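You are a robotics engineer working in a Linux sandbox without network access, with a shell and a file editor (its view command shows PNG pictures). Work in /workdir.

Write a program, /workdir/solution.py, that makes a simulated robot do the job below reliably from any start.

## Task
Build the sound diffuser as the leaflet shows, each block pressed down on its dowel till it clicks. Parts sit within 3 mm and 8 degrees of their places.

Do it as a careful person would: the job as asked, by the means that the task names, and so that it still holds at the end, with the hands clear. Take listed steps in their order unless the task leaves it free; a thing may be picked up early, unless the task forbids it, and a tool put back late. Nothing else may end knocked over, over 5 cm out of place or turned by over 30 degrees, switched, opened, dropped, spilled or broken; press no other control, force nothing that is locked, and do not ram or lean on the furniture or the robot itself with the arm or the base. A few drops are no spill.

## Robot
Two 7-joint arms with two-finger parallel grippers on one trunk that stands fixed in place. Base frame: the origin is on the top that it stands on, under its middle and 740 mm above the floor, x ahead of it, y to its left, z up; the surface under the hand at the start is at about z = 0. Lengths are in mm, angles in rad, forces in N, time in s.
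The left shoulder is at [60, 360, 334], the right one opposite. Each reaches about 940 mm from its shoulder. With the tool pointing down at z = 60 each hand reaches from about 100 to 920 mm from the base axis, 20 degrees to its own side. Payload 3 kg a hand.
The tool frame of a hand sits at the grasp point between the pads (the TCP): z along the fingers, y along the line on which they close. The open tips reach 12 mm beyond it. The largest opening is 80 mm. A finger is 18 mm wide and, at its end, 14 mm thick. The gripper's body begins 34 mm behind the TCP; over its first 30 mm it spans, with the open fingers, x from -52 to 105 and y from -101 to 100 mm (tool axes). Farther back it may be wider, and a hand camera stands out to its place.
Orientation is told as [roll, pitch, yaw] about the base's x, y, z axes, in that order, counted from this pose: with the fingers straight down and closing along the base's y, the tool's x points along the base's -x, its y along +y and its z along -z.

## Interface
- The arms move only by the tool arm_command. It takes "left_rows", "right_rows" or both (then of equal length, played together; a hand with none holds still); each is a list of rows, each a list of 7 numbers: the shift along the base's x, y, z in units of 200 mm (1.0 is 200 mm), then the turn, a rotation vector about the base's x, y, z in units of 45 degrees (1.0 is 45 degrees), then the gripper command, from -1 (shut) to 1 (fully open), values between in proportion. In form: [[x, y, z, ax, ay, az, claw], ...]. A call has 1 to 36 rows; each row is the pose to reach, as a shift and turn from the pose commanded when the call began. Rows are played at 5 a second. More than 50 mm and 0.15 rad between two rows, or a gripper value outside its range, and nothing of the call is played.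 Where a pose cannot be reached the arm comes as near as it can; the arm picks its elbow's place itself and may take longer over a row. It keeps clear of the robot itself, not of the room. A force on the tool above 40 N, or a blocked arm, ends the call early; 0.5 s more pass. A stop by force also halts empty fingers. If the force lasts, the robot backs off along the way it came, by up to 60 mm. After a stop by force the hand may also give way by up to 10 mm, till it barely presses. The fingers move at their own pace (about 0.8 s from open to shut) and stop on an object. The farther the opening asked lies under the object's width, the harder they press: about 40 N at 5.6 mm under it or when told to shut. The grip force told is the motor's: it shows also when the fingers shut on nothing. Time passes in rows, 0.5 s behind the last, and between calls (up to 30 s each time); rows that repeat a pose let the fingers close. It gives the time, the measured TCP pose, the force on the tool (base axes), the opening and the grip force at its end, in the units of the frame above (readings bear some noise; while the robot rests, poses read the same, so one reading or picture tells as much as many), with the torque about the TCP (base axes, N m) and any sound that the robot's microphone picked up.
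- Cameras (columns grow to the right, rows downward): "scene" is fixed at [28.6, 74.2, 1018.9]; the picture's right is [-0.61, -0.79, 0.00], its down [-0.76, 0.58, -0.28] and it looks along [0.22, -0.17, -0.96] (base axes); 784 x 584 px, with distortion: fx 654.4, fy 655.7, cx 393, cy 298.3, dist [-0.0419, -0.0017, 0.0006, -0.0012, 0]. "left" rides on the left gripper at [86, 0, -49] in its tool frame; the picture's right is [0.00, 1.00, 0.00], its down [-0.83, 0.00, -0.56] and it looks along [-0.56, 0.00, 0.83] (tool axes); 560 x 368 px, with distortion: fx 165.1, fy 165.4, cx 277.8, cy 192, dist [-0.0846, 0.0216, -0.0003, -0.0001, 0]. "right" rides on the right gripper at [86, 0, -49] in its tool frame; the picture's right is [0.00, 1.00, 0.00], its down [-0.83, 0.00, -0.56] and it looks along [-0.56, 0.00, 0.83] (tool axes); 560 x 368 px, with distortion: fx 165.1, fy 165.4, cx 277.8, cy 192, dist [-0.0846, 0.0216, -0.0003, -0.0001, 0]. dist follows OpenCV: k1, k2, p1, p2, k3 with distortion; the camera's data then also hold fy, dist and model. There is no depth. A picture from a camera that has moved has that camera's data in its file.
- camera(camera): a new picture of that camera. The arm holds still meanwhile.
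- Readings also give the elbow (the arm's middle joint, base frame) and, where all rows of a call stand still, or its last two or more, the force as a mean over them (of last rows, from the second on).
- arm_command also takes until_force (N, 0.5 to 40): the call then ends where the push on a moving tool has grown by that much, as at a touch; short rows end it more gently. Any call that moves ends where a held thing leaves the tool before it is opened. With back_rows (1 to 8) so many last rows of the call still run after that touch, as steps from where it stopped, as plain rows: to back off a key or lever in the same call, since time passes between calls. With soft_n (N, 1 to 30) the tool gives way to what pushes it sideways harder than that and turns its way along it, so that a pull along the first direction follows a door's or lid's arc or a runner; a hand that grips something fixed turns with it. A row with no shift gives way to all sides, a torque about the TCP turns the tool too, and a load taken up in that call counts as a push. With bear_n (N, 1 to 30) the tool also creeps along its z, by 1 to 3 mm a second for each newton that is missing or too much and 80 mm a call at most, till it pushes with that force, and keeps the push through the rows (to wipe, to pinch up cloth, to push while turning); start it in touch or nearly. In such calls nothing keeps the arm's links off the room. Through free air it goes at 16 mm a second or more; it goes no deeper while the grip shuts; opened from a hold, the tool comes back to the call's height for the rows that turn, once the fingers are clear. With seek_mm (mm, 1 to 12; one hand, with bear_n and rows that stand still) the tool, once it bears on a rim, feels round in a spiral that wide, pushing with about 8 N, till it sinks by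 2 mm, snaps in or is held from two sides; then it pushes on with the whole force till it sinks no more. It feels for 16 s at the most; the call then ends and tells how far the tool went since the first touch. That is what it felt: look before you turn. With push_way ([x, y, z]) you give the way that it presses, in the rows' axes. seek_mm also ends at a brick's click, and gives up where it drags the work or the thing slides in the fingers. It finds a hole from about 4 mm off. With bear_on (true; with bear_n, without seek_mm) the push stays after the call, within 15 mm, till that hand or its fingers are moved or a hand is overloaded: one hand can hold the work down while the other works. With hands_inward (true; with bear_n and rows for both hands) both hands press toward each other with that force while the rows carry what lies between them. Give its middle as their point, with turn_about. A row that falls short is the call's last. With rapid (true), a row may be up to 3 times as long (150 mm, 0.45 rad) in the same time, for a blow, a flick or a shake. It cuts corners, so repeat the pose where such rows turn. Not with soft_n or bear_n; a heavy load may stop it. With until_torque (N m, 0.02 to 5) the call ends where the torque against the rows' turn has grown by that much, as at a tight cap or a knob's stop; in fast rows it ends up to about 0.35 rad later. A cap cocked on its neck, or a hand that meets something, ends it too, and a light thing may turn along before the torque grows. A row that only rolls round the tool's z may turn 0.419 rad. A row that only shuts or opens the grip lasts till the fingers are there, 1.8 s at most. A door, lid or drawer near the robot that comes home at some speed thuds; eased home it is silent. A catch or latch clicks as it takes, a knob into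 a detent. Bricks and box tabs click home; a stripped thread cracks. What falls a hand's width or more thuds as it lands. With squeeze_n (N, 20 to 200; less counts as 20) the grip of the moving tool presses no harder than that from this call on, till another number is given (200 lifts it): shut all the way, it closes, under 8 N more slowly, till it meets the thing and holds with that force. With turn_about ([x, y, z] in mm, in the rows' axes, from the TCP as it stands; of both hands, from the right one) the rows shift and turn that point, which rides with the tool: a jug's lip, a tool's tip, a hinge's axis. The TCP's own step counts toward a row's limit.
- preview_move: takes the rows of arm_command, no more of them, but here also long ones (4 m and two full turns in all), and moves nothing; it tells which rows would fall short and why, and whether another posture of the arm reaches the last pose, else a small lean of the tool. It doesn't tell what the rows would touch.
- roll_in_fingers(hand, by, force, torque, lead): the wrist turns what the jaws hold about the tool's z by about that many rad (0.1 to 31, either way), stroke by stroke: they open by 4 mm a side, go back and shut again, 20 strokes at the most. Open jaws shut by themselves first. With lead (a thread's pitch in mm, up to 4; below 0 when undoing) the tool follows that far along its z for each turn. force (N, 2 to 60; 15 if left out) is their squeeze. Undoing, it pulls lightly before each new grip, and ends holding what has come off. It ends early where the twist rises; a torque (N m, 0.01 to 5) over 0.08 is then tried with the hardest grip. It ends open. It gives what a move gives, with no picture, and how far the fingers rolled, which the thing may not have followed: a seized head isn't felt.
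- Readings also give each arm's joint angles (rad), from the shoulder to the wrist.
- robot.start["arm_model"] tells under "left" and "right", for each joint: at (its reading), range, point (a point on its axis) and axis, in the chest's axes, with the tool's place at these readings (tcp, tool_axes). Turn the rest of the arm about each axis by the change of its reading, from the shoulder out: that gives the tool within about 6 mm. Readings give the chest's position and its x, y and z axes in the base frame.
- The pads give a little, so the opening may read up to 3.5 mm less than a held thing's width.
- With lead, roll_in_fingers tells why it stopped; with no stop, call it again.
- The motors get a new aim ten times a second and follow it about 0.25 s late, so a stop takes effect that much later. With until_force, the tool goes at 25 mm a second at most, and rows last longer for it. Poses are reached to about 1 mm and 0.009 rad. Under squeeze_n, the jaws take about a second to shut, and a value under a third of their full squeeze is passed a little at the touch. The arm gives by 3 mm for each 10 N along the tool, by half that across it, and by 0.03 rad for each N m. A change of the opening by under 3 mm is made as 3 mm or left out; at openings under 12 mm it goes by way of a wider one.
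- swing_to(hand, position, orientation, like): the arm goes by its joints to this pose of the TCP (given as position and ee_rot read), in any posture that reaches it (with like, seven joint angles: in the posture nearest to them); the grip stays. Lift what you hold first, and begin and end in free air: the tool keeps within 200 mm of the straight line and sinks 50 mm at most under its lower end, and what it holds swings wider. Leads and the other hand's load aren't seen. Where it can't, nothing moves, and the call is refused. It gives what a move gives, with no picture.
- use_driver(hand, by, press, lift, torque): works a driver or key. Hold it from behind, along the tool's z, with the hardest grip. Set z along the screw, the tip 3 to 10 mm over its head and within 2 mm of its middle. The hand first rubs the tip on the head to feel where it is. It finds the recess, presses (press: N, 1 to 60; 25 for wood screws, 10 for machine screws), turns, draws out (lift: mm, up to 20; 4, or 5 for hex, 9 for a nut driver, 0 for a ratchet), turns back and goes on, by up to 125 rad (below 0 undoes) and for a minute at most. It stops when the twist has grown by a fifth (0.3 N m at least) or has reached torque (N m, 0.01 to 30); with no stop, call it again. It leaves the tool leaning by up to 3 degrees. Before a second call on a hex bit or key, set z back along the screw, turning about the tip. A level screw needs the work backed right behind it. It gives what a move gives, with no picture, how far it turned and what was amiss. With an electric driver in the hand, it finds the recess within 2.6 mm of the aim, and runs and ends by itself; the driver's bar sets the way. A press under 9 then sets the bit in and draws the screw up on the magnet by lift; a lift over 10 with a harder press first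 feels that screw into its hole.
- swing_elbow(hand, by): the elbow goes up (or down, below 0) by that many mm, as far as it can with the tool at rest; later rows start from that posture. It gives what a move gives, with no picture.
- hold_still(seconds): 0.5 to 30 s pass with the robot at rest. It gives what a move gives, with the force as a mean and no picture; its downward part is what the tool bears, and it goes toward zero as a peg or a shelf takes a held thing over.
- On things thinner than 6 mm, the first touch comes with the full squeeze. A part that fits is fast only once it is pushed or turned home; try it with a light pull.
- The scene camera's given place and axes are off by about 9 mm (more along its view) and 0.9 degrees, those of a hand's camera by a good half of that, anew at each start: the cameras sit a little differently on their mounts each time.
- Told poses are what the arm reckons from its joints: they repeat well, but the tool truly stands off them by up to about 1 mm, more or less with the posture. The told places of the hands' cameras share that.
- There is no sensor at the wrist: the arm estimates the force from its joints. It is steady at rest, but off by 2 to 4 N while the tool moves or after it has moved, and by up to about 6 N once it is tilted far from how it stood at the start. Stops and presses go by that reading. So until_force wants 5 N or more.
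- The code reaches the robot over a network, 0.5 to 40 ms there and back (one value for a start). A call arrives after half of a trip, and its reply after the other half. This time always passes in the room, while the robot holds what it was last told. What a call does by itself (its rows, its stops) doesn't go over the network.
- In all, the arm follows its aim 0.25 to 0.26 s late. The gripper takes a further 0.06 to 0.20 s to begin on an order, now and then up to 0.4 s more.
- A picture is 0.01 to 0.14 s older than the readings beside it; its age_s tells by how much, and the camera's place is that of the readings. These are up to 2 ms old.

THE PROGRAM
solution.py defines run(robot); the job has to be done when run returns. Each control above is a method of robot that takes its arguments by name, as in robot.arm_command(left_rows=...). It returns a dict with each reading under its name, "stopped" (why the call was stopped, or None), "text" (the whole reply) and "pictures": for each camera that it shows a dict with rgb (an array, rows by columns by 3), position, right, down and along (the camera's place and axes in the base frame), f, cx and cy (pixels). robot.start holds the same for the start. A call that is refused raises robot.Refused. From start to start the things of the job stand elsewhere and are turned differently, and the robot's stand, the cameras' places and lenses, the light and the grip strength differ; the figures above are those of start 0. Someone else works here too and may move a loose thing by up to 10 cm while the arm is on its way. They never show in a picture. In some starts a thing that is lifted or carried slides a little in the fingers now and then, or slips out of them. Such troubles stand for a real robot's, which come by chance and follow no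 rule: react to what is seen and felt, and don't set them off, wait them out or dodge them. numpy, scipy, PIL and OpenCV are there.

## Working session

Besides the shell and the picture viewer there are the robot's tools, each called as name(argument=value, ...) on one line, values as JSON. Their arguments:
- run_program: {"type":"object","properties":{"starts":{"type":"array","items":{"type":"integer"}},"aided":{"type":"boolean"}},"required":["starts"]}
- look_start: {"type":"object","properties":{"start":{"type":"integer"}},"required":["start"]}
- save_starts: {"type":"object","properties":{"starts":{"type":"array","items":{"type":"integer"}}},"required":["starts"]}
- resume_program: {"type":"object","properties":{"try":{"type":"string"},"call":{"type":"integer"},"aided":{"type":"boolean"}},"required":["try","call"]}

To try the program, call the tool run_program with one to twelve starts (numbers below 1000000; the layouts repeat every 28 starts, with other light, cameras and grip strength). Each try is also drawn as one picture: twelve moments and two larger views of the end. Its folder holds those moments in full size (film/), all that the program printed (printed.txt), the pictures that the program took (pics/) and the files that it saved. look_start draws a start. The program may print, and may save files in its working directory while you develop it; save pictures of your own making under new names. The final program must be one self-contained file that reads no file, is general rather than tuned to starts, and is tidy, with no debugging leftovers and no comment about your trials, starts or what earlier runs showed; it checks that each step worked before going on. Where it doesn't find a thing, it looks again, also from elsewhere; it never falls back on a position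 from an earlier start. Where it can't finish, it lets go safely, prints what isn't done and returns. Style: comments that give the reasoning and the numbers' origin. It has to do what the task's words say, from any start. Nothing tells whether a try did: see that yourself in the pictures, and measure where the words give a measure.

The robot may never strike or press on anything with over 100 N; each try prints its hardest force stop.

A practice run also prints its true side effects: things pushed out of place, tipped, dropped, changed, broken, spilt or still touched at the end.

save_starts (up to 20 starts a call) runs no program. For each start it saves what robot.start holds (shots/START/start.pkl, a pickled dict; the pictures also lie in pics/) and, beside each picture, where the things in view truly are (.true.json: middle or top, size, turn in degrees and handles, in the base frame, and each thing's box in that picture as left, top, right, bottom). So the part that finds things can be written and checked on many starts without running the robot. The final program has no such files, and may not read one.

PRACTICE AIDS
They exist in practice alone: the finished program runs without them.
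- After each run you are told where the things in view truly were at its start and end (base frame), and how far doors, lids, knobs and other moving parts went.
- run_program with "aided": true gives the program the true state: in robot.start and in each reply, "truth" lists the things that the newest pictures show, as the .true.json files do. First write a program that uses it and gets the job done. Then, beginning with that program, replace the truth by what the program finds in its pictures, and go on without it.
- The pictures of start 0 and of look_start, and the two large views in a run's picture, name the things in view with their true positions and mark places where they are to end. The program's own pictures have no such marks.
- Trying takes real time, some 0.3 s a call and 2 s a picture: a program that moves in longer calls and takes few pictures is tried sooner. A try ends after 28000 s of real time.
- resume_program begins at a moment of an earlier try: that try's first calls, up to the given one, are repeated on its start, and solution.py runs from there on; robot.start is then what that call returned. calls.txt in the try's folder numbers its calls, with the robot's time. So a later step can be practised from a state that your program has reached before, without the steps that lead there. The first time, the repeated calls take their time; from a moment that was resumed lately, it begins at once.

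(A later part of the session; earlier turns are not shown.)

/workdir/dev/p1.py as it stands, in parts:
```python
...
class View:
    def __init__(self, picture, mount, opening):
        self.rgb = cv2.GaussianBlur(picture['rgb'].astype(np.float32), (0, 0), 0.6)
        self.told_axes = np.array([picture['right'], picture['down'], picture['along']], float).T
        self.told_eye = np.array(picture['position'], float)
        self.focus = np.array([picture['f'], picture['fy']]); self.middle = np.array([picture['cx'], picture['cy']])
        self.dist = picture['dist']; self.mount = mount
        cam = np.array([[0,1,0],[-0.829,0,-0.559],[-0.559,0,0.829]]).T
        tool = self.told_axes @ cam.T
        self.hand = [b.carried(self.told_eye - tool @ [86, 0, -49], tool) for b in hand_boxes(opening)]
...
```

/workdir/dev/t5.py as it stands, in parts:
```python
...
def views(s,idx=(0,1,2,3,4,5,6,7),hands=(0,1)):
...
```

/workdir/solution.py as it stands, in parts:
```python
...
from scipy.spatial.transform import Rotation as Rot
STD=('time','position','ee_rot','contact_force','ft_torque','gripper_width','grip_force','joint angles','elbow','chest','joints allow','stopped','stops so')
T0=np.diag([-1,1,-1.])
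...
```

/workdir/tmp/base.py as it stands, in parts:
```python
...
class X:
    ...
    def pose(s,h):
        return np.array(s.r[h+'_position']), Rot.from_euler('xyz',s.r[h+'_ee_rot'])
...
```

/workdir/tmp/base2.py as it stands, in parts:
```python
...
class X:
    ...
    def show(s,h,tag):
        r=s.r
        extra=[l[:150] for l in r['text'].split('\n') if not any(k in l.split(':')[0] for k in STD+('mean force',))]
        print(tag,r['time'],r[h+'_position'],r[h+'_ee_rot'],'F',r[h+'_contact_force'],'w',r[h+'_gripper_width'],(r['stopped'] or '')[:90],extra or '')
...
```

```bash
mkdir -p /workdir/src; cd /workdir/src; cat > a_geometry.py <<'E'
"""Build the sound diffuser: press every block down on its dowel, as the leaflet shows.

The hand cameras survey the bench, calibrate themselves on the backboard, read the leaflet's plan and
list the blocks. Then the blocks go on in the leaflet's steps, one move at a time. Each move is planned
anew from the list: straight onto a dowel where a hand can do that, otherwise to a free spot first (to
stand a block up, to take it better, or to get it out of the way). Whatever doesn't go as planned ends
in a new survey and a new plan.

Lengths are in mm and angles in rad, in the base frame. A pose is [x, y, z, yaw, roll, tilt].
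"""
import itertools
from dataclasses import dataclass, field

import cv2
import numpy as np
from scipy.spatial import Delaunay
from scipy.spatial.transform import Rotation

# The kit's dimensions. The leaflet's steps go from the lowest kind of block to the tallest, which is
# also the only order that leaves room for the fingers: the blocks stand just 1 mm apart.
HEIGHT = {'pale': 25.0, 'honey': 50.0, 'red': 75.0, 'dark': 100.0}
SIDE = 38.0
PITCH = 39.0
BOARD_SIZE = (195.0, 220.0)
BOARD_TOP = 20.0
DOWEL_TOP = 33.0
DOWEL_RADIUS = 3.0
# The board's frame has its origin in the middle and x pointing away from the label, which pushes the
# grid 7 mm off centre. Cells are counted as the leaflet draws them: row by row, from the far left.
CELLS = np.array([[7 + (1.5 - row) * PITCH, (2 - column) * PITCH, 0] for row in range(4) for column in range(5)])

DOWN = np.diag([-1.0, 1.0, -1.0])       # the tool's axes when all its angles are zero
UP = np.array([0, 0, 1.0, 0, 0, 0])     # one millimetre upward, as a change of pose
PADS = 2.9                              # the pads' middle lies this far beyond the TCP
CAMERA = np.array([86.0, 0, -49.0])     # the hand camera's place in the tool frame
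CEILING = BOARD_TOP + HEIGHT['dark'] + 15   # hand and load travel above the tallest block on the board
BENCH = (-40, 560, -600, 660)           # x and y range that is searched: all that the arms can work on


class Trouble(Exception):
    """A step didn't work; the program lets go safely, looks again and plans anew."""


# ---------------------------------------------------------------------------------------- geometry

def wrap(angle, period=2 * np.pi):
    return (angle + period / 2) % period - period / 2


def unit(vector):
    return vector / (np.linalg.norm(vector, axis=-1, keepdims=True) + 1e-12)


def ramp(value, none, full):
    return np.clip((value - none) / (full - none), 0, 1)


def turn(yaw, roll=0.0, tilt=0.0):
    """In this order the tilt is about the line on which the fingers close, and leaves that line alone."""
    return Rotation.from_euler('ZXY', np.stack(np.broadcast_arrays(yaw, roll, tilt), -1)).as_matrix()


def tool_axes(pose):
    return turn(*pose[..., 3:].T) @ DOWN


def grid(x0, x1, y0, y1, z, step):
    x, y = np.meshgrid(np.arange(x0, x1, step), np.arange(y0, y1, step), indexing='ij')
    return np.stack([x, y, np.full(x.shape, z)], -1).astype(float)


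def spaced(waypoints, step, angle):
    """The poses along straight legs through the waypoints, without the first one."""
    poses = []
    for a, b in zip(waypoints, waypoints[1:]):
        count = max(1, np.linalg.norm(b[:3] - a[:3]) / step, np.linalg.norm(b[3:] - a[3:]) / angle)
        poses.extend(np.linspace(a, b, int(np.ceil(count)) + 1)[1:])
    return np.array(poses)


class Box:
    """A cuboid, or a whole array of them; the columns of axes are its directions."""

    def __init__(self, centre, size, axes=np.eye(3)):
        self.centre, self.half, self.axes = np.array(centre, float), np.array(size, float) / 2, np.array(axes, float)

    def carried(self, origin, axes):
        """This box, given in a frame that has that origin and those axes."""
        return Box(origin + axes @ self.centre, 2 * self.half, axes @ self.axes)

    @property
    def bottom(self):
        return self.centre[..., 2] - (np.abs(self.axes[..., 2, :]) * self.half).sum(-1)

    @property
    def top(self):
        return 2 * self.centre[..., 2] - self.bottom

    def distance(self, points):
        local = ((points - self.centre)[..., None, :] @ self.axes)[..., 0, :]
        return np.linalg.norm(np.maximum(np.abs(local) - self.half, 0), axis=-1)

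    def gaps(self, boxes):
        """How far each of an array of boxes is from this one, by the separating axis test."""
        offset, axes = (boxes.centre - self.centre) @ self.axes, self.axes.T @ boxes.axes
        half = np.broadcast_to(boxes.half, offset.shape)
        gap = (np.abs(offset) - self.half - (np.abs(axes) * half[..., None, :]).sum(-1)).max(-1)
        close = gap < 20    # beyond that the box's own three axes tell enough
        own = axes[close].transpose(0, 2, 1)
        ways = unit(np.concatenate([own, np.cross(np.eye(3)[:, None], own[:, None]).reshape(-1, 9, 3)], 1))
        apart = np.abs(ways @ offset[close][..., None]) - np.abs(ways @ axes[close]) @ half[close][..., None]
        apart = np.where(np.abs(ways).max(-1) > 0.5, apart[..., 0] - np.abs(ways) @ self.half, -np.inf)
        gap[close] = np.maximum(gap[close], apart.max(-1))
        return gap

    def hides(self, eye, points, grow=-0.3):
        """Which points lie behind the box; it is shrunk a little so that its own near edges show."""
        start, ray = (eye - self.centre) @ self.axes, (points - eye) @ self.axes + 1e-9
        a, b = (-self.half - grow - start) / ray, (self.half + grow - start) / ray
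        enter, leave = np.minimum(a, b).max(-1), np.maximum(a, b).min(-1)
        return (enter < leave) & (enter < 1) & (leave > 0)

    def edges(self, step=4.0):
        """Points along the edges, and the edges' directions there."""
        points, ways = [], []
        for k in np.flatnonzero(self.half):
            along = np.linspace(-1, 1, max(2, int(2 * self.half[k] / step)) + 2)[1:-1]
            for a, b in itertools.product(*[(1, -1) if self.half[(k + n) % 3] else (0,) for n in (1, 2)]):
                local = np.roll(np.stack(np.broadcast_arrays(along, a, b), 1), k, 1)
                points.append(self.centre + (local * self.half) @ self.axes.T)
                ways.append(np.tile(self.axes[:, k], (len(along), 1)))
        return np.vstack(points), np.vstack(ways)


class Block(Box):
    """Its z axis runs from the end with the hole to the top."""

    def __init__(self, kind, centre, axes):
        super().__init__(centre, [SIDE, SIDE, HEIGHT[kind]], axes)
        self.kind = kind
        self.score = 0.0    # how well the pictures bear it out, 0 to 1
        self.sure = 0.0     # the evidence that the hole is at the end where the axes put it

    def carried(self, origin, axes):
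        return Block(self.kind, origin + axes @ self.centre, axes @ self.axes)

    def held_at(self, pose):
        """The block in the frame of a tool at that pose."""
        axes = tool_axes(pose).T
        return self.carried(-axes @ pose[:3], axes)

    def lid(self):
        """The face that is uppermost."""
        k = np.abs(self.axes[2]).argmax()
        centre = self.centre + self.axes[:, k] * np.sign(self.axes[2, k]) * self.half[k]
        return Box(centre, 2 * self.half * (np.arange(3) != k), self.axes)


def gripper(opening):
    """The fingers' tips and roots, and the gripper's body, in the tool frame (the hand's outline)."""
    fingers = [box for side in (1, -1) for box in (Box([0, side * (opening / 2 + 7), 0], [18, 14, 24]),
                                                   Box([0, side * (opening / 2 + 15), -23], [22, 26, 22]))]
    return fingers + [Box([0, 0, -69], [45, 200, 69])]


# What else rides on the tool: the wide back of the body, the camera's bracket, stick and housing, the wrist.
FITTINGS = [Box([0, 0, -90], [64, 190, 24]), Box([-26, 0, -60], [54, 36, 30]), Box([50, 0, -75], [50, 30, 28]),
            Box([88, 0, -66], [36, 34, 34]), Box([0, 0, -180], [100, 100, 160])]


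def placed(parts, poses):
    """The parts of a hand at each of the poses, as one array of boxes (poses by parts)."""
    axes = tool_axes(poses)
    centres = poses[:, None, :3] + np.array([p.centre for p in parts]) @ axes.transpose(0, 2, 1)
    return Box(centres, [2 * p.half for p in parts], axes[:, None] @ np.array([p.axes for p in parts]))


E
cat > b_vision.py <<'E'
# ---------------------------------------------------------------------------------------- pictures

def lookup(image, uv):
    """The image's values at any array of pixel places (OpenCV wants them in rows of limited length)."""
    flat = uv.reshape(-1, 2).astype(np.float32)
    rows = np.resize(flat, (len(flat) // 512 + 1, 512, 2))
    values = cv2.remap(image, rows, None, cv2.INTER_LINEAR, borderMode=cv2.BORDER_REPLICATE)
    return values.reshape((-1,) + image.shape[2:])[:len(flat)].reshape(uv.shape[:-1] + image.shape[2:])


@dataclass
class Calibration:
    """What a hand camera learns from the backboard: how it sits on its mount, and its colour cast."""
    mount: np.ndarray = field(default_factory=lambda: np.zeros(6))
    board_colour: np.ndarray = None


class View:
    """One picture of a hand camera."""

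    def __init__(self, picture, calibration, hand):
        self.rgb = cv2.GaussianBlur(picture['rgb'].astype(np.float32), (0, 0), 0.6)
        self.told_eye = np.array(picture['position'], float)
        self.told_axes = np.array([picture['right'], picture['down'], picture['along']], float).T
        self.focus = np.array([picture['f'], picture.get('fy', picture['f'])])
        self.middle = np.array([picture['cx'], picture['cy']])
        self.dist = np.array(picture.get('dist', [0] * 5), float)
        self.calibration, self.hand = calibration, hand
        # Edge strength with the edge's direction doubled, so that its sign doesn't matter. It counts
        # relative to the brightness and levels off at 8 % a pixel: edges in shadow weigh as much.
        gx, gy = (cv2.Sobel(self.rgb, -1, *order, scale=1 / 8) / (self.rgb.mean(2, keepdims=True) + 25)
                  for order in ((1, 0), (0, 1)))
        xx, yy, xy = (gx * gx).sum(2), (gy * gy).sum(2), (gx * gy).sum(2)
        self.edge_map = cv2.GaussianBlur(np.dstack([xx - yy, 2 * xy]) / (xx + yy + 0.08 ** 2)[..., None], (0, 0), 1.0)

    @property
    def eye(self):
        return self.told_eye + self.told_axes @ self.calibration.mount[:3]

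    @property
    def axes(self):
        return self.told_axes @ cv2.Rodrigues(self.calibration.mount[3:])[0]

    def project(self, points):
        local = (points - self.eye) @ self.axes
        x, y = (np.clip(local[..., k] / np.maximum(local[..., 2], 1e-3), -9, 9) for k in (0, 1))
        k1, k2, p1, p2, k3 = self.dist
        r2 = x * x + y * y
        gain = 1 + r2 * (k1 + r2 * (k2 + r2 * k3))
        bent = [x * gain + 2 * p1 * x * y + p2 * (r2 + 2 * x * x), y * gain + p1 * (r2 + 2 * y * y) + 2 * p2 * x * y]
        return np.stack(bent, -1) * self.focus + self.middle

    def rays(self, uv):
        xy = cv2.undistortPointsIter(((uv - self.middle) / self.focus)[:, None], np.eye(3), self.dist, None, None,
                                     (cv2.TERM_CRITERIA_COUNT, 30, 0))[:, 0]
        return unit(np.c_[xy, np.ones(len(xy))] @ self.axes.T)

    def sees(self, points, boxes=(), grow=-0.3):
        uv = self.project(points)
        seen = np.asarray(((uv > 3) & (uv < np.array(self.rgb.shape[1::-1]) - 4)).all(-1))
        inside, eye = points[seen], self.eye
        hidden = [box.hides(eye, inside, 2.0) for box in self.hand] + [box.hides(eye, inside, grow) for box in boxes]
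        seen[seen.copy()] = ~np.any(hidden, 0)
        return seen

    def colour(self, points):
        return lookup(self.rgb, self.project(points))

    def steepness(self, points):
        """A weight for what the view tells about level faces: high where it looks straight down on them."""
        return np.clip(unit(self.eye - points)[..., 2], 0, 1) ** 4

    def support(self, points, ways):
        """From -1 to 1: whether the picture has an edge at each point that runs the given way."""
        uv = self.project(points)
        u, v = np.moveaxis(unit(self.project(points + ways) - uv), -1, 0)
        edge = lookup(self.edge_map, uv)
        return edge[..., 0] * (v * v - u * u) - edge[..., 1] * 2 * u * v

    def trace(self, points, ways, reach):
        """The nearest clear edge within reach (pixels) across each expected one: normal, place, strength."""
        uv = self.project(points)
        along = unit(self.project(points + ways) - uv)
        across = along[:, ::-1] * [1, -1]
        steps = np.arange(-reach - 1, reach + 1.01, 0.5)
        line = uv[:, None] + across[:, None] * steps[:, None]
        profile = sum(lookup(self.rgb, line + k * along[:, None]) for k in (-1, 0, 1)) / 3
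        slope = np.linalg.norm(profile[:, 2:] - profile[:, :-2], axis=-1)
        before, here, after = slope[:, :-2], slope[:, 1:-1], slope[:, 2:]
        contrast = here / (profile[:, 2:-2].mean(-1) + 25)
        strength = contrast ** 2 / (contrast ** 2 + 0.08 ** 2) * ((here >= before) & (here > after))
        best = np.arange(len(uv)), (strength * np.exp(-(steps[2:-2] / reach) ** 2)).argmax(1)
        # A parabola through the three slopes gives the peak to a fraction of a pixel.
        peak = 0.5 * (after[best] - before[best]) / (2 * here[best] - before[best] - after[best] + 1e-6)
        return across, (uv * across).sum(1) + steps[2:-2][best[1]] + 0.5 * np.clip(peak, -0.5, 0.5), strength[best]


def fit(views, model, start, spread, reaches=(3, 2, 1.5)):
    """Fit a model's edges to the pictures; model(numbers) gives points, directions and what may hide them.

    The numbers are held to their start within the spread, so one that the pictures don't show stays put.
    Returns the numbers and the share of the visible edges that the pictures bear out.
    """
    start, spread = np.array(start, float), np.array(spread, float)
    x = np.zeros(len(start))
    for reach in reaches:
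        points, ways, boxes = model(start + x * spread)
        shown = [view.sees(points, boxes) for view in views]
        traces = [view.trace(points[k], ways[k], reach) for view, k in zip(views, shown)]
        strength = np.concatenate([t[2] for t in traces])

        def misses(at):
            moved = model(start + at * spread)[0]
            return np.concatenate([(v.project(moved[k]) * t[0]).sum(1) - t[1] for v, k, t in zip(views, shown, traces)])

        miss = misses(x)
        slopes = np.stack([(misses(x + nudge) - miss) / 1e-3 for nudge in 1e-3 * np.eye(len(x))], 1)
        step = np.zeros(len(x))
        for scale in reach * np.array([0.8, 0.5, 0.35, 0.25, 0.25]):    # stray edges count less and less
            weighted = slopes.T * strength / (1 + ((miss + slopes @ step) / scale) ** 2) ** 2
            step = np.linalg.solve(weighted @ slopes + np.eye(len(x)), -weighted @ miss - x)
        x += step
    agreement = strength * np.exp(-0.5 * (misses(x) / 0.6) ** 2)
    return start + x * spread, agreement.sum() / max(len(agreement), 20)


# ---------------------------------------------------------------------------------------- blocks

def likeness(view, points, kind):
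    """From 0 to 1: whether the view shows that kind of wood at the points.

    Ratios between the channels, taken relative to the grey backboard, hardly change with light or shade.
    """
    tone = (view.colour(points) + 3) / view.calibration.board_colour
    red, yellow = np.log(tone[..., 0] / tone[..., 1]), np.log(tone[..., 1] / tone[..., 2])
    if kind == 'pale':
        return ramp(red, 0.12, 0.18) * ramp(red, 0.44, 0.36) * ramp(yellow, 0.19, 0.26)
    if kind == 'honey':
        return ramp(red, 0.32, 0.4) * ramp(red, 0.9, 0.75) * ramp(yellow, 0.24, 0.34)
    if kind == 'red':
        return ramp(red, 0.32, 0.45) * ramp(yellow - 0.15 * red, 0.22, 0.12)
    return ramp(red, 0.0, 0.08) * ramp(red, 0.5, 0.3) * ramp(yellow, 0.3, 0.2) * ramp(tone[..., 1], 0.85, 0.6)


def refine(block, views, others, spread, frame=np.eye(3), reaches=(3, 2, 1.5)):
    """The block fitted to the pictures; spread is how far it may shift along and turn about the frame's axes."""
    points, ways = Box([0, 0, 0], 2 * block.half, block.axes).edges()

    def moved(numbers):
        return block.centre + frame @ numbers[:3], cv2.Rodrigues(frame @ numbers[3:])[0]

    def model(numbers):
        centre, spin = moved(numbers)
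        return centre + points @ spin.T, ways @ spin.T, [Box(centre, 2 * block.half, spin @ block.axes), *others]

    numbers, agreement = fit(views, model, np.zeros(6), spread, reaches)
    centre, spin = moved(numbers)
    found = Block(block.kind, centre, spin @ block.axes)
    lid = found.lid()
    skin = np.array(list(itertools.product(*[np.linspace(4 - h, h - 4, 5) if h else [0] for h in lid.half])))
    skin = lid.centre + skin @ lid.axes.T
    shades = np.concatenate([likeness(view, skin[view.sees(skin, others)], block.kind) for view in views])
    found.score, found.sure = agreement * shades.sum() / max(len(shades), 1), block.sure
    return found


def scan(block, views, others, shifts, spins):
    """The block moved by that one of the shifts and spins (rotation vectors) that suits the pictures best."""
    points, ways = block.edges(7)
    spins = Rotation.from_rotvec(spins).as_matrix()
    turned = spins.transpose(0, 2, 1)[:, None]
    total, count = np.zeros((len(spins), len(shifts))), 0
    for view in views:
        shown = view.sees(points, [block, *others])
        moved = block.centre + shifts[:, None] + (points[shown] - block.centre) @ turned
        total, count = total + view.support(moved, ways[shown] @ turned).sum(-1), count + shown.sum()
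    spin, shift = np.unravel_index(total.argmax(), total.shape)
    found = Block(block.kind, block.centre + shifts[shift], spins[spin] @ block.axes)
    found.score, found.sure = total.max() / max(count, 10), block.sure
    return found


RESTING = (5, 5, 2, 1e-3, 1e-3, 0.15)   # spread of a block that rests flat: it may shift and spin, not lean


def follow(block, view, others):
    """A resting block in a new picture: where it was, unless it fits clearly better a little way off."""
    shifts, spins = grid(-14, 15, -14, 15, 0, 2.0).reshape(-1, 3), np.outer(np.arange(-4, 5) * 0.08, [0, 0, 1])
    spread = (3, 3, 0.5, 1e-3, 1e-3, 0.1)
    stayed, moved = (refine(b, [view], others, spread) for b in (block, scan(block, [view], others, shifts, spins)))
    return moved if moved.score > stayed.score + 0.05 else stayed


def candidates(views, kind, known):
    """Blocks of one kind, upright or lying, best first: patches of its colour at the height of its top."""
    found = []
    for tilt, tall in ((0, HEIGHT[kind]), (np.pi / 2, SIDE)):
        plane = grid(*BENCH, tall + 2, 4.0)     # trays are 4 mm thick, so halfway between tray and bench
        weights = np.array([view.sees(plane) * view.steepness(plane) for view in views])
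        votes = np.array([likeness(view, plane, kind) for view in views])
        # Only where the colour shows at all is it worth asking what the known blocks hide.
        likely = cv2.dilate(np.uint8((weights * votes).sum(0) > 0.2 * weights.sum(0) + 0.01), np.ones((7, 7))) > 0
        for view, weight in zip(views, weights):
            weight[likely] *= view.sees(plane[likely], known)
        vote = cv2.GaussianBlur(np.float32((weights * votes).sum(0) / (weights.sum(0) + 0.05)), (0, 0), 2.0)
        peaks = np.argwhere((vote == cv2.dilate(vote, np.ones((7, 7)))) & (vote > 0.4))
        shifts, yaws = grid(-12, 13, -12, 13, 0, 3.0).reshape(-1, 1, 3), np.arange(0, np.pi / 2 + tilt, 0.13)
        points, ways = Block(kind, [0, 0, -tall / 2], turn(0, 0, tilt)).lid().edges(7)
        turned = turn(yaws).transpose(0, 2, 1)[:, None]
        for i, j in sorted(peaks, key=lambda peak: -vote[tuple(peak)])[:30]:
            best = [views[k] for k in np.argsort(-weights[:, i, j])[:4] if weights[k, i, j] > 0.05]
            if not best or any(box.distance(plane[i, j] - [0, 0, 10]) == 0 for box in known):
                continue
            support = sum(view.support(plane[i, j] + shifts + points @ turned, ways @ turned) for view in best).mean(-1)
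            yaw, shift = np.unravel_index(support.argmax(), support.shape)
            if support.max() > 0.12 * len(best):
                centre = plane[i, j] + shifts[shift, 0] - [0, 0, tall / 2]
                found.append(refine(Block(kind, centre, turn(yaws[yaw], 0, tilt)), best, known, RESTING))
    return sorted(found, key=lambda block: -block.score)


RING = np.array([[np.cos(angle), np.sin(angle), 0] for angle in np.arange(8) * np.pi / 4])


def find_hole(block, views, others):
    """Weigh the block's two ends, a dark middle against a plain face, and turn its axes to suit."""
    for view, end in itertools.product(views, (1, -1)):
        middle = block.centre + end * block.half[2] * block.axes[:, 2]
        points = middle + np.vstack([1.5 * RING, 10 * RING]) @ block.axes.T    # within and around the 8 mm hole
        facing = end * block.axes[:, 2] @ unit(view.eye - middle)
        if facing > 0.25 and view.sees(points, others).all():
            light = view.colour(points).sum(1) + 15
            contrast = 1 - light[:8].mean() / np.median(light[8:])
            pixels = facing * (view.focus[0] * 4 / np.linalg.norm(view.eye - middle)) ** 2
            block.sure -= end * min(1, pixels / 5) * np.clip((contrast - 0.1) / 0.06, -1, 2)
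    if block.sure < 0:
        block.axes, block.sure = block.axes * [1, -1, -1], -block.sure


def flat_spots(views, blocks, fixed, corners):
    """Places to put a block down: no edge shows around them, and they lie amid things that stand on the bench."""
    plane = grid(*BENCH, 2, 4.0)
    weights = [view.sees(plane, blocks + fixed, 4.0) * view.steepness(plane) for view in views]
    edges = sum(weight * np.linalg.norm(lookup(view.edge_map, view.project(plane)), axis=-1)
                for view, weight in zip(views, weights))
    # What a block hides is flat enough, since the block stands there.
    under = np.any([block.distance(plane) < 16 for block in blocks], 0)
    flat = np.where(sum(weights) > 0.25, edges < 0.15 * sum(weights), under)
    flat &= Delaunay(corners).find_simplex(plane[..., :2]) >= 0
    room = 4 * cv2.distanceTransform(np.uint8(flat), cv2.DIST_L2, 5)
    return plane[::3, ::3][room[::3, ::3] > 31]     # half a block's diagonal is 27 mm


# ---------------------------------------------------------------------------------------- backboard

class Board:
    def __init__(self, place):
        self.place = np.array(place, float)     # x, y, yaw
        self.design = []                        # the kind of block for each cell, None where it stays empty
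        self.seated = set()

    def carried(self, box, place=None):
        x, y, yaw = self.place if place is None else place
        return box.carried([x, y, 0], turn(yaw))

    def block(self, cell, place=None):
        kind = self.design[cell]
        return self.carried(Block(kind, CELLS[cell] + [0, 0, BOARD_TOP + HEIGHT[kind] / 2], np.eye(3)), place)

    def blocks(self, place=None):
        return [self.block(cell, place) for cell in self.seated]

    def slab(self, top=BOARD_TOP):
        return self.carried(Box([0, 0, top / 2], [*BOARD_SIZE, top]))

    def open_cells(self, kind):
        return [cell for cell, wanted in enumerate(self.design) if wanted == kind and cell not in self.seated]

    def model(self, others):
        """The board's edges for fit: its outline, the label, the dowels' tops and the seated blocks."""
        dowels = CELLS[[cell for cell in range(len(CELLS)) if not self.design or self.design[cell]]]
        edges = [Box([0, 0, BOARD_TOP], [*BOARD_SIZE, 0]).edges(7),
                 Box([-85.5, 0, BOARD_TOP + 0.3], [15.5, 102, 0]).edges(5),
                 *[(dowel + [0, 0, DOWEL_TOP] + DOWEL_RADIUS * RING, np.roll(RING, -2, 0)) for dowel in dowels],
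                 *[block.lid().edges(6) for block in self.blocks([0, 0, 0])]]
        points, ways = (np.vstack(part) for part in zip(*edges))

        def at(place):
            axes = turn(place[2])
            return points @ axes.T + [*place[:2], 0], ways @ axes.T, self.blocks(place) + others
        return at

    def follow(self, views, others, reach):
        """Measure the board's place anew, within reach of the last one; it is loose and slides when pushed."""
        model = self.model(others)
        points, ways, boxes = model(self.place)
        middle = np.array([*self.place[:2], 0])
        shown = [view.sees(points, boxes) for view in views]
        shifts = grid(-reach, reach + 1, -reach, reach + 1, 0, 2.0).reshape(-1, 1, 3)
        best, start = -np.inf, self.place
        for spin in np.arange(-reach // 3, reach // 3 + 1) * 0.015:
            support = sum(view.support(middle + shifts + (points[k][::3] - middle) @ turn(spin).T,
                                       ways[k][::3] @ turn(spin).T).sum(-1) for view, k in zip(views, shown))
            if support.max() > best:
                best, start = support.max(), self.place + [*shifts[support.argmax(), 0, :2], spin]
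        place, agreement = max((fit(views, model, guess, (2, 2, 0.02)) for guess in (self.place, start)),
                               key=lambda result: result[1])
        if agreement > 0.25:
            self.place = place
        return agreement > 0.25


def find_dowels(view):
    """The board's place from one view, by the grid of warm dots on its grey face; also how many dots agree."""
    step, rim = 2.0, 52
    plane = grid(*BENCH, DOWEL_TOP - 2, step)
    colour = view.colour(plane) + 8
    warm = cv2.GaussianBlur(np.log(colour[..., 0] / colour[..., 2]), (0, 0), 1.0)
    around = cv2.dilate(warm, cv2.circle(np.zeros((15, 15), np.uint8), (7, 7), 7, 1))
    dots = np.float32(ramp(warm - around, 0, 0.12) * view.sees(plane))
    dots = np.pad(cv2.GaussianBlur(cv2.dilate(dots, np.ones((3, 3))), (0, 0), 1.0), rim)
    best = (0, None)
    for yaw in np.radians(np.arange(-90, 90, 2)):
        offsets = np.round((CELLS @ turn(yaw).T)[:, :2] / step).astype(int) + rim
        count = sum(dots[i:i + plane.shape[0], j:j + plane.shape[1]] for i, j in offsets)
        if count.max() > best[0]:
            best = count.max(), np.r_[plane[np.unravel_index(count.argmax(), count.shape)][:2], yaw]
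    return best


def calibrate(views, place):
    """Fit the camera's mount and the board's place together, from views that see the board from all sides."""
    calibration = views[0].calibration
    calibration.mount = np.zeros(6)
    # First guess: a camera that sits off its told place sees the board off by as much, whichever way it faces.
    sightings = [(view, found) for view in views for count, found in [find_dowels(view)]
                 if count > 10 and np.linalg.norm(found[:2] - place[:2]) < 30]
    if len(sightings) < 3:
        return None
    slopes = np.vstack([np.c_[np.eye(2), -view.told_axes[:2]] for view, _ in sightings])
    seen = np.concatenate([found[:2] for _, found in sightings])
    x, y, *shift = np.linalg.solve(slopes.T @ slopes + np.diag([0, 0, 0.02, 0.02, 0.02]), slopes.T @ seen)
    outline = Board(place).model([])

    def model(numbers):
        calibration.mount = numbers[3:]
        return outline(numbers[:3])

    # The dowels look the same from both ends; the label and the rim beside it tell the ends apart.
    other_end = np.r_[[x, y] + 2 * CELLS.mean(0)[0] * turn(place[2])[:2, 0], wrap(place[2] + np.pi)]
    numbers, agreement = max((fit(views, model, [*guess, *shift, 0, 0, 0], [5, 5, 0.03, 7, 7, 7, 0.01, 0.01, 0.01],
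                                  (4, 4, 3, 2, 2, 1.5)) for guess in ([x, y, place[2]], other_end)),
                             key=lambda result: result[1])
    calibration.mount = numbers[3:]
    bare = (CELLS[[0, 1, 2, 3, 5, 6, 7, 8, 10, 11, 12, 13]] + [-PITCH / 2, -PITCH / 2, BOARD_TOP]) @ turn(numbers[2]).T
    calibration.board_colour = np.median(views[0].colour(bare + [*numbers[:2], 0]), 0)
    return numbers[:3] if agreement > 0.4 else None


# ---------------------------------------------------------------------------------------- leaflet

# The printed plan's colours relative to the paper: log(red / green), log(green / blue), log(green).
INKS = {'pale': (0.14, 0.33, -0.5), 'honey': (0.48, 0.61, -0.9), 'red': (0.75, 0.01, -1.5),
        'dark': (0.06, 0.01, -1.5), None: (-0.1, -0.04, -0.9)}


def triangulate(views):
    """Points in space from the features that two views share; most of them are the leaflet's print."""
    sift, marks, points = cv2.SIFT_create(contrastThreshold=0.02), [], [np.zeros((0, 3))]
    for view in views:
        keys, looks = sift.detectAndCompute(np.uint8(255 * np.sqrt(view.rgb.mean(2) / 255)), None)
        if len(keys) > 1:
            marks.append((view.eye, view.rays(np.array([key.pt for key in keys])), looks))
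    for (eye, rays, looks), (eye2, rays2, looks2) in itertools.combinations(marks, 2):
        matches = [a for a, b in cv2.BFMatcher().knnMatch(looks, looks2, k=2) if a.distance < 0.8 * b.distance]
        a, b = rays[[m.queryIdx for m in matches]], rays2[[m.trainIdx for m in matches]]
        normal = np.cross(a, b)
        size = np.linalg.norm(normal, axis=1) + 1e-9
        length = (np.cross(eye2 - eye, b) * normal).sum(1) / size ** 2
        meet = (np.abs(normal @ (eye2 - eye)) / size < 2) & (size > 0.15) & (length > 0)
        points.append(eye + a[meet] * length[meet, None])
    return np.vstack(points)


def find_sheet(views):
    """The steep plane with the most features on it: a point at its foot, and its axes (right, up, front)."""
    points = triangulate(views)
    points = points[(points[:, 2] > 20) & (points[:, 2] < 400) & (points[:, 0] > 200) & (points[:, 0] < 900)]
    if len(points) < 30:
        return None
    trios = points[np.random.default_rng(0).integers(len(points), size=(800, 3))]
    normals = unit(np.cross(trios[:, 1] - trios[:, 0], trios[:, 2] - trios[:, 0]))
    near = (np.abs(((points - trios[:, :1]) * normals[:, None]).sum(-1)) < 3) & (np.abs(normals[:, :1]) > 0.5)
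    on = points[near[near.sum(1).argmax()]]
    if len(on) < 25:
        return None
    front = np.linalg.svd(on - on.mean(0), full_matrices=False)[2][2]
    front *= -np.sign(front[0])
    right = unit(np.cross([0, 0, 1], front))
    up = np.cross(front, right)
    return on.mean(0) - up * on.mean(0)[2] / up[2], np.array([right, up, front]).T


def read_leaflet(views):
    """The plan in the leaflet's panel "from above" as a list of kinds, and the sheet as a box; or None."""
    sheet = find_sheet(views)
    if sheet is None:
        return None
    foot, axes = sheet
    flat = grid(-300, 0, -420, 420, 0, 1.0)     # an A3 sheet, wherever on it the features were
    points = foot + flat[..., 1:2] * axes[:, 0] - flat[..., :1] * axes[:, 1]
    # Each view counts by the square of the pixels that it has for a square millimetre of the sheet.
    weights = [view.sees(points) * ((view.eye - foot) @ axes[:, 2] / np.linalg.norm(points - view.eye, axis=-1) ** 3) ** 2
               for view in views]
    image = sum(w[..., None] * view.colour(points) for view, w in zip(views, weights)) / (sum(weights)[..., None] + 1e-20)
    image = np.float32(np.log(image + 3))
    mean = cv2.blur(image, (13, 13))
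    rough = np.sqrt(np.maximum(cv2.blur(image * image, (13, 13)) - mean * mean, 0).sum(2))
    neighbours = [(a, b) for a, b in itertools.combinations(range(len(CELLS)), 2)
                  if np.linalg.norm(CELLS[a] - CELLS[b]) < PITCH + 1]
    best = (0,)
    for pitch in np.arange(18, 24, 0.5):    # the panel is where even squares differ from their neighbours
        height, width = image.shape[0] - int(3 * pitch) - 1, image.shape[1] - int(4 * pitch) - 1
        cuts = [np.s_[round(row * pitch):, round(column * pitch):] for row in range(4) for column in range(5)]
        inks, roughs = ([layer[cut][:height:2, :width:2] for cut in cuts] for layer in (mean, rough))
        score = np.mean([np.minimum(np.linalg.norm(inks[a] - inks[b], axis=2), 0.5) / (roughs[a] + roughs[b] + 0.1)
                         for a, b in neighbours], 0)
        i, j = np.unravel_index(score.argmax(), score.shape)
        if score[i, j] > best[0]:
            best = score[i, j], 2 * i, 2 * j, pitch, np.array([ink[i, j] for ink in inks])
    _, i, j, pitch, colours = best
    colours -= np.percentile(mean[max(i - 40, 0):i + 100, max(j - 40, 0):j + 120], 90, axis=(0, 1))
    tones = np.c_[colours[:, 0] - colours[:, 1], colours[:, 1] - colours[:, 2], colours[:, 1]]
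    misses = np.linalg.norm((tones[:, None] - np.array(list(INKS.values()))) * [1, 1, 0.15], axis=-1)
    if misses.min(1).max() > 0.2:
        return None
    # The panel's middle is printed 125 mm right of the sheet's middle.
    centre = foot + (j + 2 * pitch - 420 - 125) * axes[:, 0] + 150 * axes[:, 1] - 10 * axes[:, 2]
    return [list(INKS)[k] for k in misses.argmin(1)], Box(centre, [440, 310, 30], axes)


E
```

```text
(no output)
```

```bash
cd /workdir/src; cat > c_arm.py <<'E'
# ---------------------------------------------------------------------------------------- arms

class Arm:
    """One arm: its moves in terms of poses, its camera, and what it can reach."""

    def __init__(self, robot, name):
        self.robot, self.name, self.side = robot, name, 1 if name == 'left' else -1
        self.reply, self.calibration = robot.start, Calibration()
        model = robot.start['arm_model'][name]
        chest, chest_axes = np.array(robot.start['chest position']), np.array(robot.start['chest axes']).T
        self.model_angles, self.limits = np.array(model['at']), np.array(model['range']).T
        self.pivots = np.array(model['point']) @ chest_axes.T + chest
        self.hinges = unit(np.array(model['axis']) @ chest_axes.T)
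        self.tcp, self.tool = chest_axes @ model['tcp'] + chest, chest_axes @ np.array(model['tool_axes']).T
        self.shoulder = self.pivots[0]
        self.hub = self.hinges[1]   # the way the shoulder's housing sticks out while the arm is parked
        self.pose = np.zeros(6)     # the pose last commanded
        self.pose = self.measured()
        self.opening = 80.0         # the opening last commanded; 0 while the fingers hold a block
        self.clicked = False

    def read(self, key):
        return np.array(self.reply[f'{self.name}_{key}'], float)

    def measured(self):
        angles = Rotation.from_euler('xyz', self.read('ee_rot')).as_euler('ZXY')
        return np.r_[self.read('position'), self.pose[3:] + wrap(angles - self.pose[3:])]

    def rows(self, poses):
        turns = Rotation.from_matrix(tool_axes(poses) @ tool_axes(self.pose).T).as_rotvec()
        rows = np.c_[(poses[:, :3] - self.pose[:3]) / 200, turns / (np.pi / 4), np.full(len(poses), self.opening / 40 - 1)]
        return {f'{self.name}_rows': rows.tolist()}

    def play(self, poses, **options):
        """One call of arm_command; returns whether it ran to its end."""
        self.reply = self.robot.arm_command(**self.rows(poses), **options)
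        self.clicked |= any(line.startswith('heard') and 'snap' in line for line in self.reply['text'].splitlines())
        stopped, at = self.reply['stopped'], self.measured()
        if not stopped and 'out of reach' not in self.reply['text'] and 'bear_n' not in options:
            self.pose = poses[-1]
            return True
        if stopped and "row's line" in stopped:     # the robot's aim stays on the path, level with the tool
            path = spaced([self.pose, *poses], 0.1, 0.002)
            at = path[np.linalg.norm((path - at) * [1, 1, 1, 100, 100, 100], axis=1).argmin()]
        self.pose = at
        return False

    def move(self, *waypoints, step=40.0, **options):
        """Go through the waypoints; each is repeated once, since the arm lags a row behind and would cut corners."""
        path = [self.pose] + [pose for pose in waypoints for _ in range(2)]
        poses = spaced(path[:-1], step, 0.13)
        return all(self.play(poses[first:first + 36], **options) for first in range(0, len(poses), 36))

    def travel(self, *waypoints):
        """A move through free air, which nothing should stop."""
        if not self.move(*waypoints):
            raise Trouble(f'the {self.name} hand stopped on its way ({self.reply["stopped"] or "out of reach"})')

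    def rise(self, height):
        """Straight up to that height of the TCP; going up from anywhere is safe, as nothing overhangs."""
        if height > self.pose[2]:
            self.travel(self.pose + UP * (height - self.pose[2]))

    def set_opening(self, opening):
        self.opening = opening
        self.play(self.pose[None])

    def can_follow(self, waypoints):
        """The robot's own word on a path, asked for in coarse rows so that it fits into one call."""
        poses = spaced([self.pose, *waypoints], 200, 0.8)[:36]
        return self.robot.preview_move(**self.rows(poses))['text'].startswith('every row is in reach')

    def look(self):
        picture = self.robot.camera(camera=self.name)['pictures'][self.name]
        pose = self.measured()
        hand = [part.carried(pose[:3], tool_axes(pose)) for part in gripper(self.read('gripper_width'))]
        return View(picture, self.calibration, hand)

    def chain(self, angles):
        """The tool's places and axes, and the joints' pivots and hinges, for an array of joint angles."""
        axes, origin, pivots, hinges = np.eye(3)[None], np.zeros((len(angles), 3)), [], []
        for pivot, hinge, change in zip(self.pivots, self.hinges, (angles - self.model_angles).T[..., None, None]):
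            pivots.append(axes @ pivot + origin)
            hinges.append(np.broadcast_to(axes @ hinge, origin.shape))
            cross = np.cross(np.eye(3), hinge)
            axes = axes @ (np.eye(3) + np.sin(change) * cross + (1 - np.cos(change)) * cross @ cross)
            origin = pivots[-1] - axes @ pivot
        return axes @ self.tcp + origin, axes @ self.tool, np.stack(pivots, 1), np.stack(hinges, 1)

    def bearing(self, poses):
        return np.arctan2(poses[..., 1] - self.shoulder[1], poses[..., 0] - self.shoulder[0])

    def twist(self, poses):
        """How far the last joint is from the middle of its range, roughly, at these poses."""
        return poses[..., 3] - self.bearing(poses) - self.side * self.limits[:, 6].mean()

    def unwound(self, poses):
        """The same poses with the yaw counted the way that the last joint can turn."""
        poses = np.array(poses, float)
        poses[..., 3] += wrap(self.twist(poses)) - self.twist(poses)
        return poses

    def solve(self, poses):
        """Which poses the arm reaches in its usual posture (elbow up, third joint at rest), and its wrist there."""
        wanted, bearing = tool_axes(poses), self.bearing(poses)
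        angles = np.stack(np.broadcast_arrays(-self.side * bearing, 0.3, 0, 2.2, 0, 0.7,
                                              self.side * (poses[:, 3] - bearing)), 1)
        for _ in range(20):     # damped least squares, with 300 mm weighing as much as one radian
            tcp, axes, pivots, hinges = self.chain(angles)
            miss = np.c_[(poses[:, :3] - tcp) / 300, Rotation.from_matrix(wanted @ axes.transpose(0, 2, 1)).as_rotvec()]
            slopes = np.concatenate([np.cross(hinges, tcp[:, None] - pivots) / 300, hinges], 2)
            slopes[:, 2] = 0
            step = slopes @ np.linalg.solve(slopes.transpose(0, 2, 1) @ slopes + 2e-3 * np.eye(6), miss[..., None])
            step = step[..., 0] / np.maximum(1, np.abs(step).max(1) / 0.4)
            angles = np.clip(angles + step, self.limits[0] + 0.04, self.limits[1] - 0.04)
        return np.linalg.norm(miss, axis=1) < 4e-3, pivots[:, 4]


E
cat > d_plan.py <<'E'
# ---------------------------------------------------------------------------------------- planning

# The hand may tilt further with the camera going up (+) than with the camera going down (-). The pairs that
# are a quarter turn apart, such as 55 and -35 degrees, stand a lying block up.
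TILTS = np.radians([0, 15, -15, 30, -30, -35, -40, 45, 50, 55, 60])
STEEPEST_PRESS = np.radians(20)     # with more tilt the hand's body would dip among the blocks on the board
MARGIN = 4.0                        # least gap between the hand and anything else; places are known to 1 mm
# The foot and the pole of the scene camera's stand, which is bolted down between the arms.
STAND = [Box([0, 0, 50], [110, 100, 100]), Box([-10, 0, 300], [150, 100, 400])]


@dataclass(eq=False)
class Grip:
    arm: Arm
    block: Block
    pose: np.ndarray
    width: float        # of the block between the fingers
    opening: float      # of the fingers on their way down
    put_tilt: float     # the tilt at which the block is level again, to be put down
    upright: bool       # whether it then has its hole at the bottom
    cost: float
    blockers: list      # loose blocks that stand in the hand's way

    @property
    def hold(self):
        return self.block.held_at(self.pose)

    @property
    def rank(self):
        """How many more grips it takes after this one till the block can go on its dowel."""
        return 2 if not self.upright else int(abs(self.put_tilt) > STEEPEST_PRESS)

    def poses_over(self, centres, yaws):
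        """The tool's poses that hold the block level with its middle at the centres."""
        poses = np.c_[centres, yaws, np.zeros(len(yaws)), np.full(len(yaws), self.put_tilt)]
        poses[:, :3] -= tool_axes(poses) @ self.hold.centre
        return self.arm.unwound(poses)


@dataclass(eq=False)
class Move:
    grip: Grip
    pose: np.ndarray        # of the tool where it lets go
    cell: int = None        # None if the block goes to a free spot
    way_in: list = None     # the waypoints from above the hand's present place to above the block
    way_on: list = None     # and from there to above its goal


def pose_for(hold, block, near):
    """The tool's pose at which the block in its fingers is just where the given block is."""
    axes = block.axes @ hold.axes.T
    angles = Rotation.from_matrix(axes @ DOWN).as_euler('ZXY')
    return np.r_[block.centre - axes @ hold.centre, near[3:] + wrap(angles - near[3:])]


def raised(pose, parts):
    """The pose lifted, if need be, till the lowest of the parts is at the ceiling."""
    return pose + UP * max(0, CEILING - placed(parts, pose[None]).bottom.min())


class Bench:
    """What is known of the things on the bench, and the moves that are possible among them."""

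    def __init__(self, arms):
        self.arms = arms
        self.board = None
        self.leaflet = []       # the sheet as a box, once it is found
        self.blocks = []        # the loose ones
        self.spots = np.zeros((0, 3))
        self.failed = []        # (arm, pose) at which a hand was refused or met something

    def fixed(self):
        # The board counts up to the middle of its dowels: the fingers' tips pass between their rounded tops.
        board = [self.board.slab(26), *self.board.blocks()] if self.board else []
        return STAND + self.leaflet + board

    def others(self, block):
        return [other for other in self.blocks if other is not block]

    def gaps(self, hands, boxes):
        """The least gap between each hand and each box (hands by boxes)."""
        return np.array([box.gaps(hands).min(1) for box in boxes]).reshape(len(boxes), len(hands.centre)).T

    def within_reach(self, arm, poses):
        """Which poses the arm can take. The robot keeps 40 mm from its own columns, which are 60 mm in radius."""
        good, wrists = arm.solve(poses)
        hands = placed(gripper(56) + FITTINGS[:-1], poses)
        wrists = np.stack([wrists] + [poses[:, :3] - back * tool_axes(poses)[..., 2] for back in (130, 200, 250)], 1)
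        for owner in self.arms:
            column = [np.r_[owner.shoulder[:2], z] for z in range(0, 400, 30)]
            if owner is not arm:
                column += [owner.shoulder + 45 * owner.hub, owner.shoulder - 45 * owner.hub]
            for point in column:
                good &= (hands.distance(point).min(1) > 103) & (np.linalg.norm(wrists - point, axis=-1).min(1) > 168)
        for failed_arm, pose in self.failed:
            good &= (failed_arm is not arm) | (np.abs(poses - pose) > [12, 12, 12, 0.1, 0.1, 0.07]).any(1)
        return good

    def grips(self, block, others, tilts=TILTS):
        """Every way to take the block by two of its sides that only loose blocks could hinder."""
        up = np.abs(block.axes[2]).argmax()
        top = block.axes[:, up] * np.sign(block.axes[2, up])
        grips = []
        for across, sign in itertools.product({0, 1, 2} - {up}, (1, -1)):
            width, closing = 2 * block.half[across], sign * block.axes[:, across]
            if width > 55:
                continue
            ahead = np.cross(closing, top)
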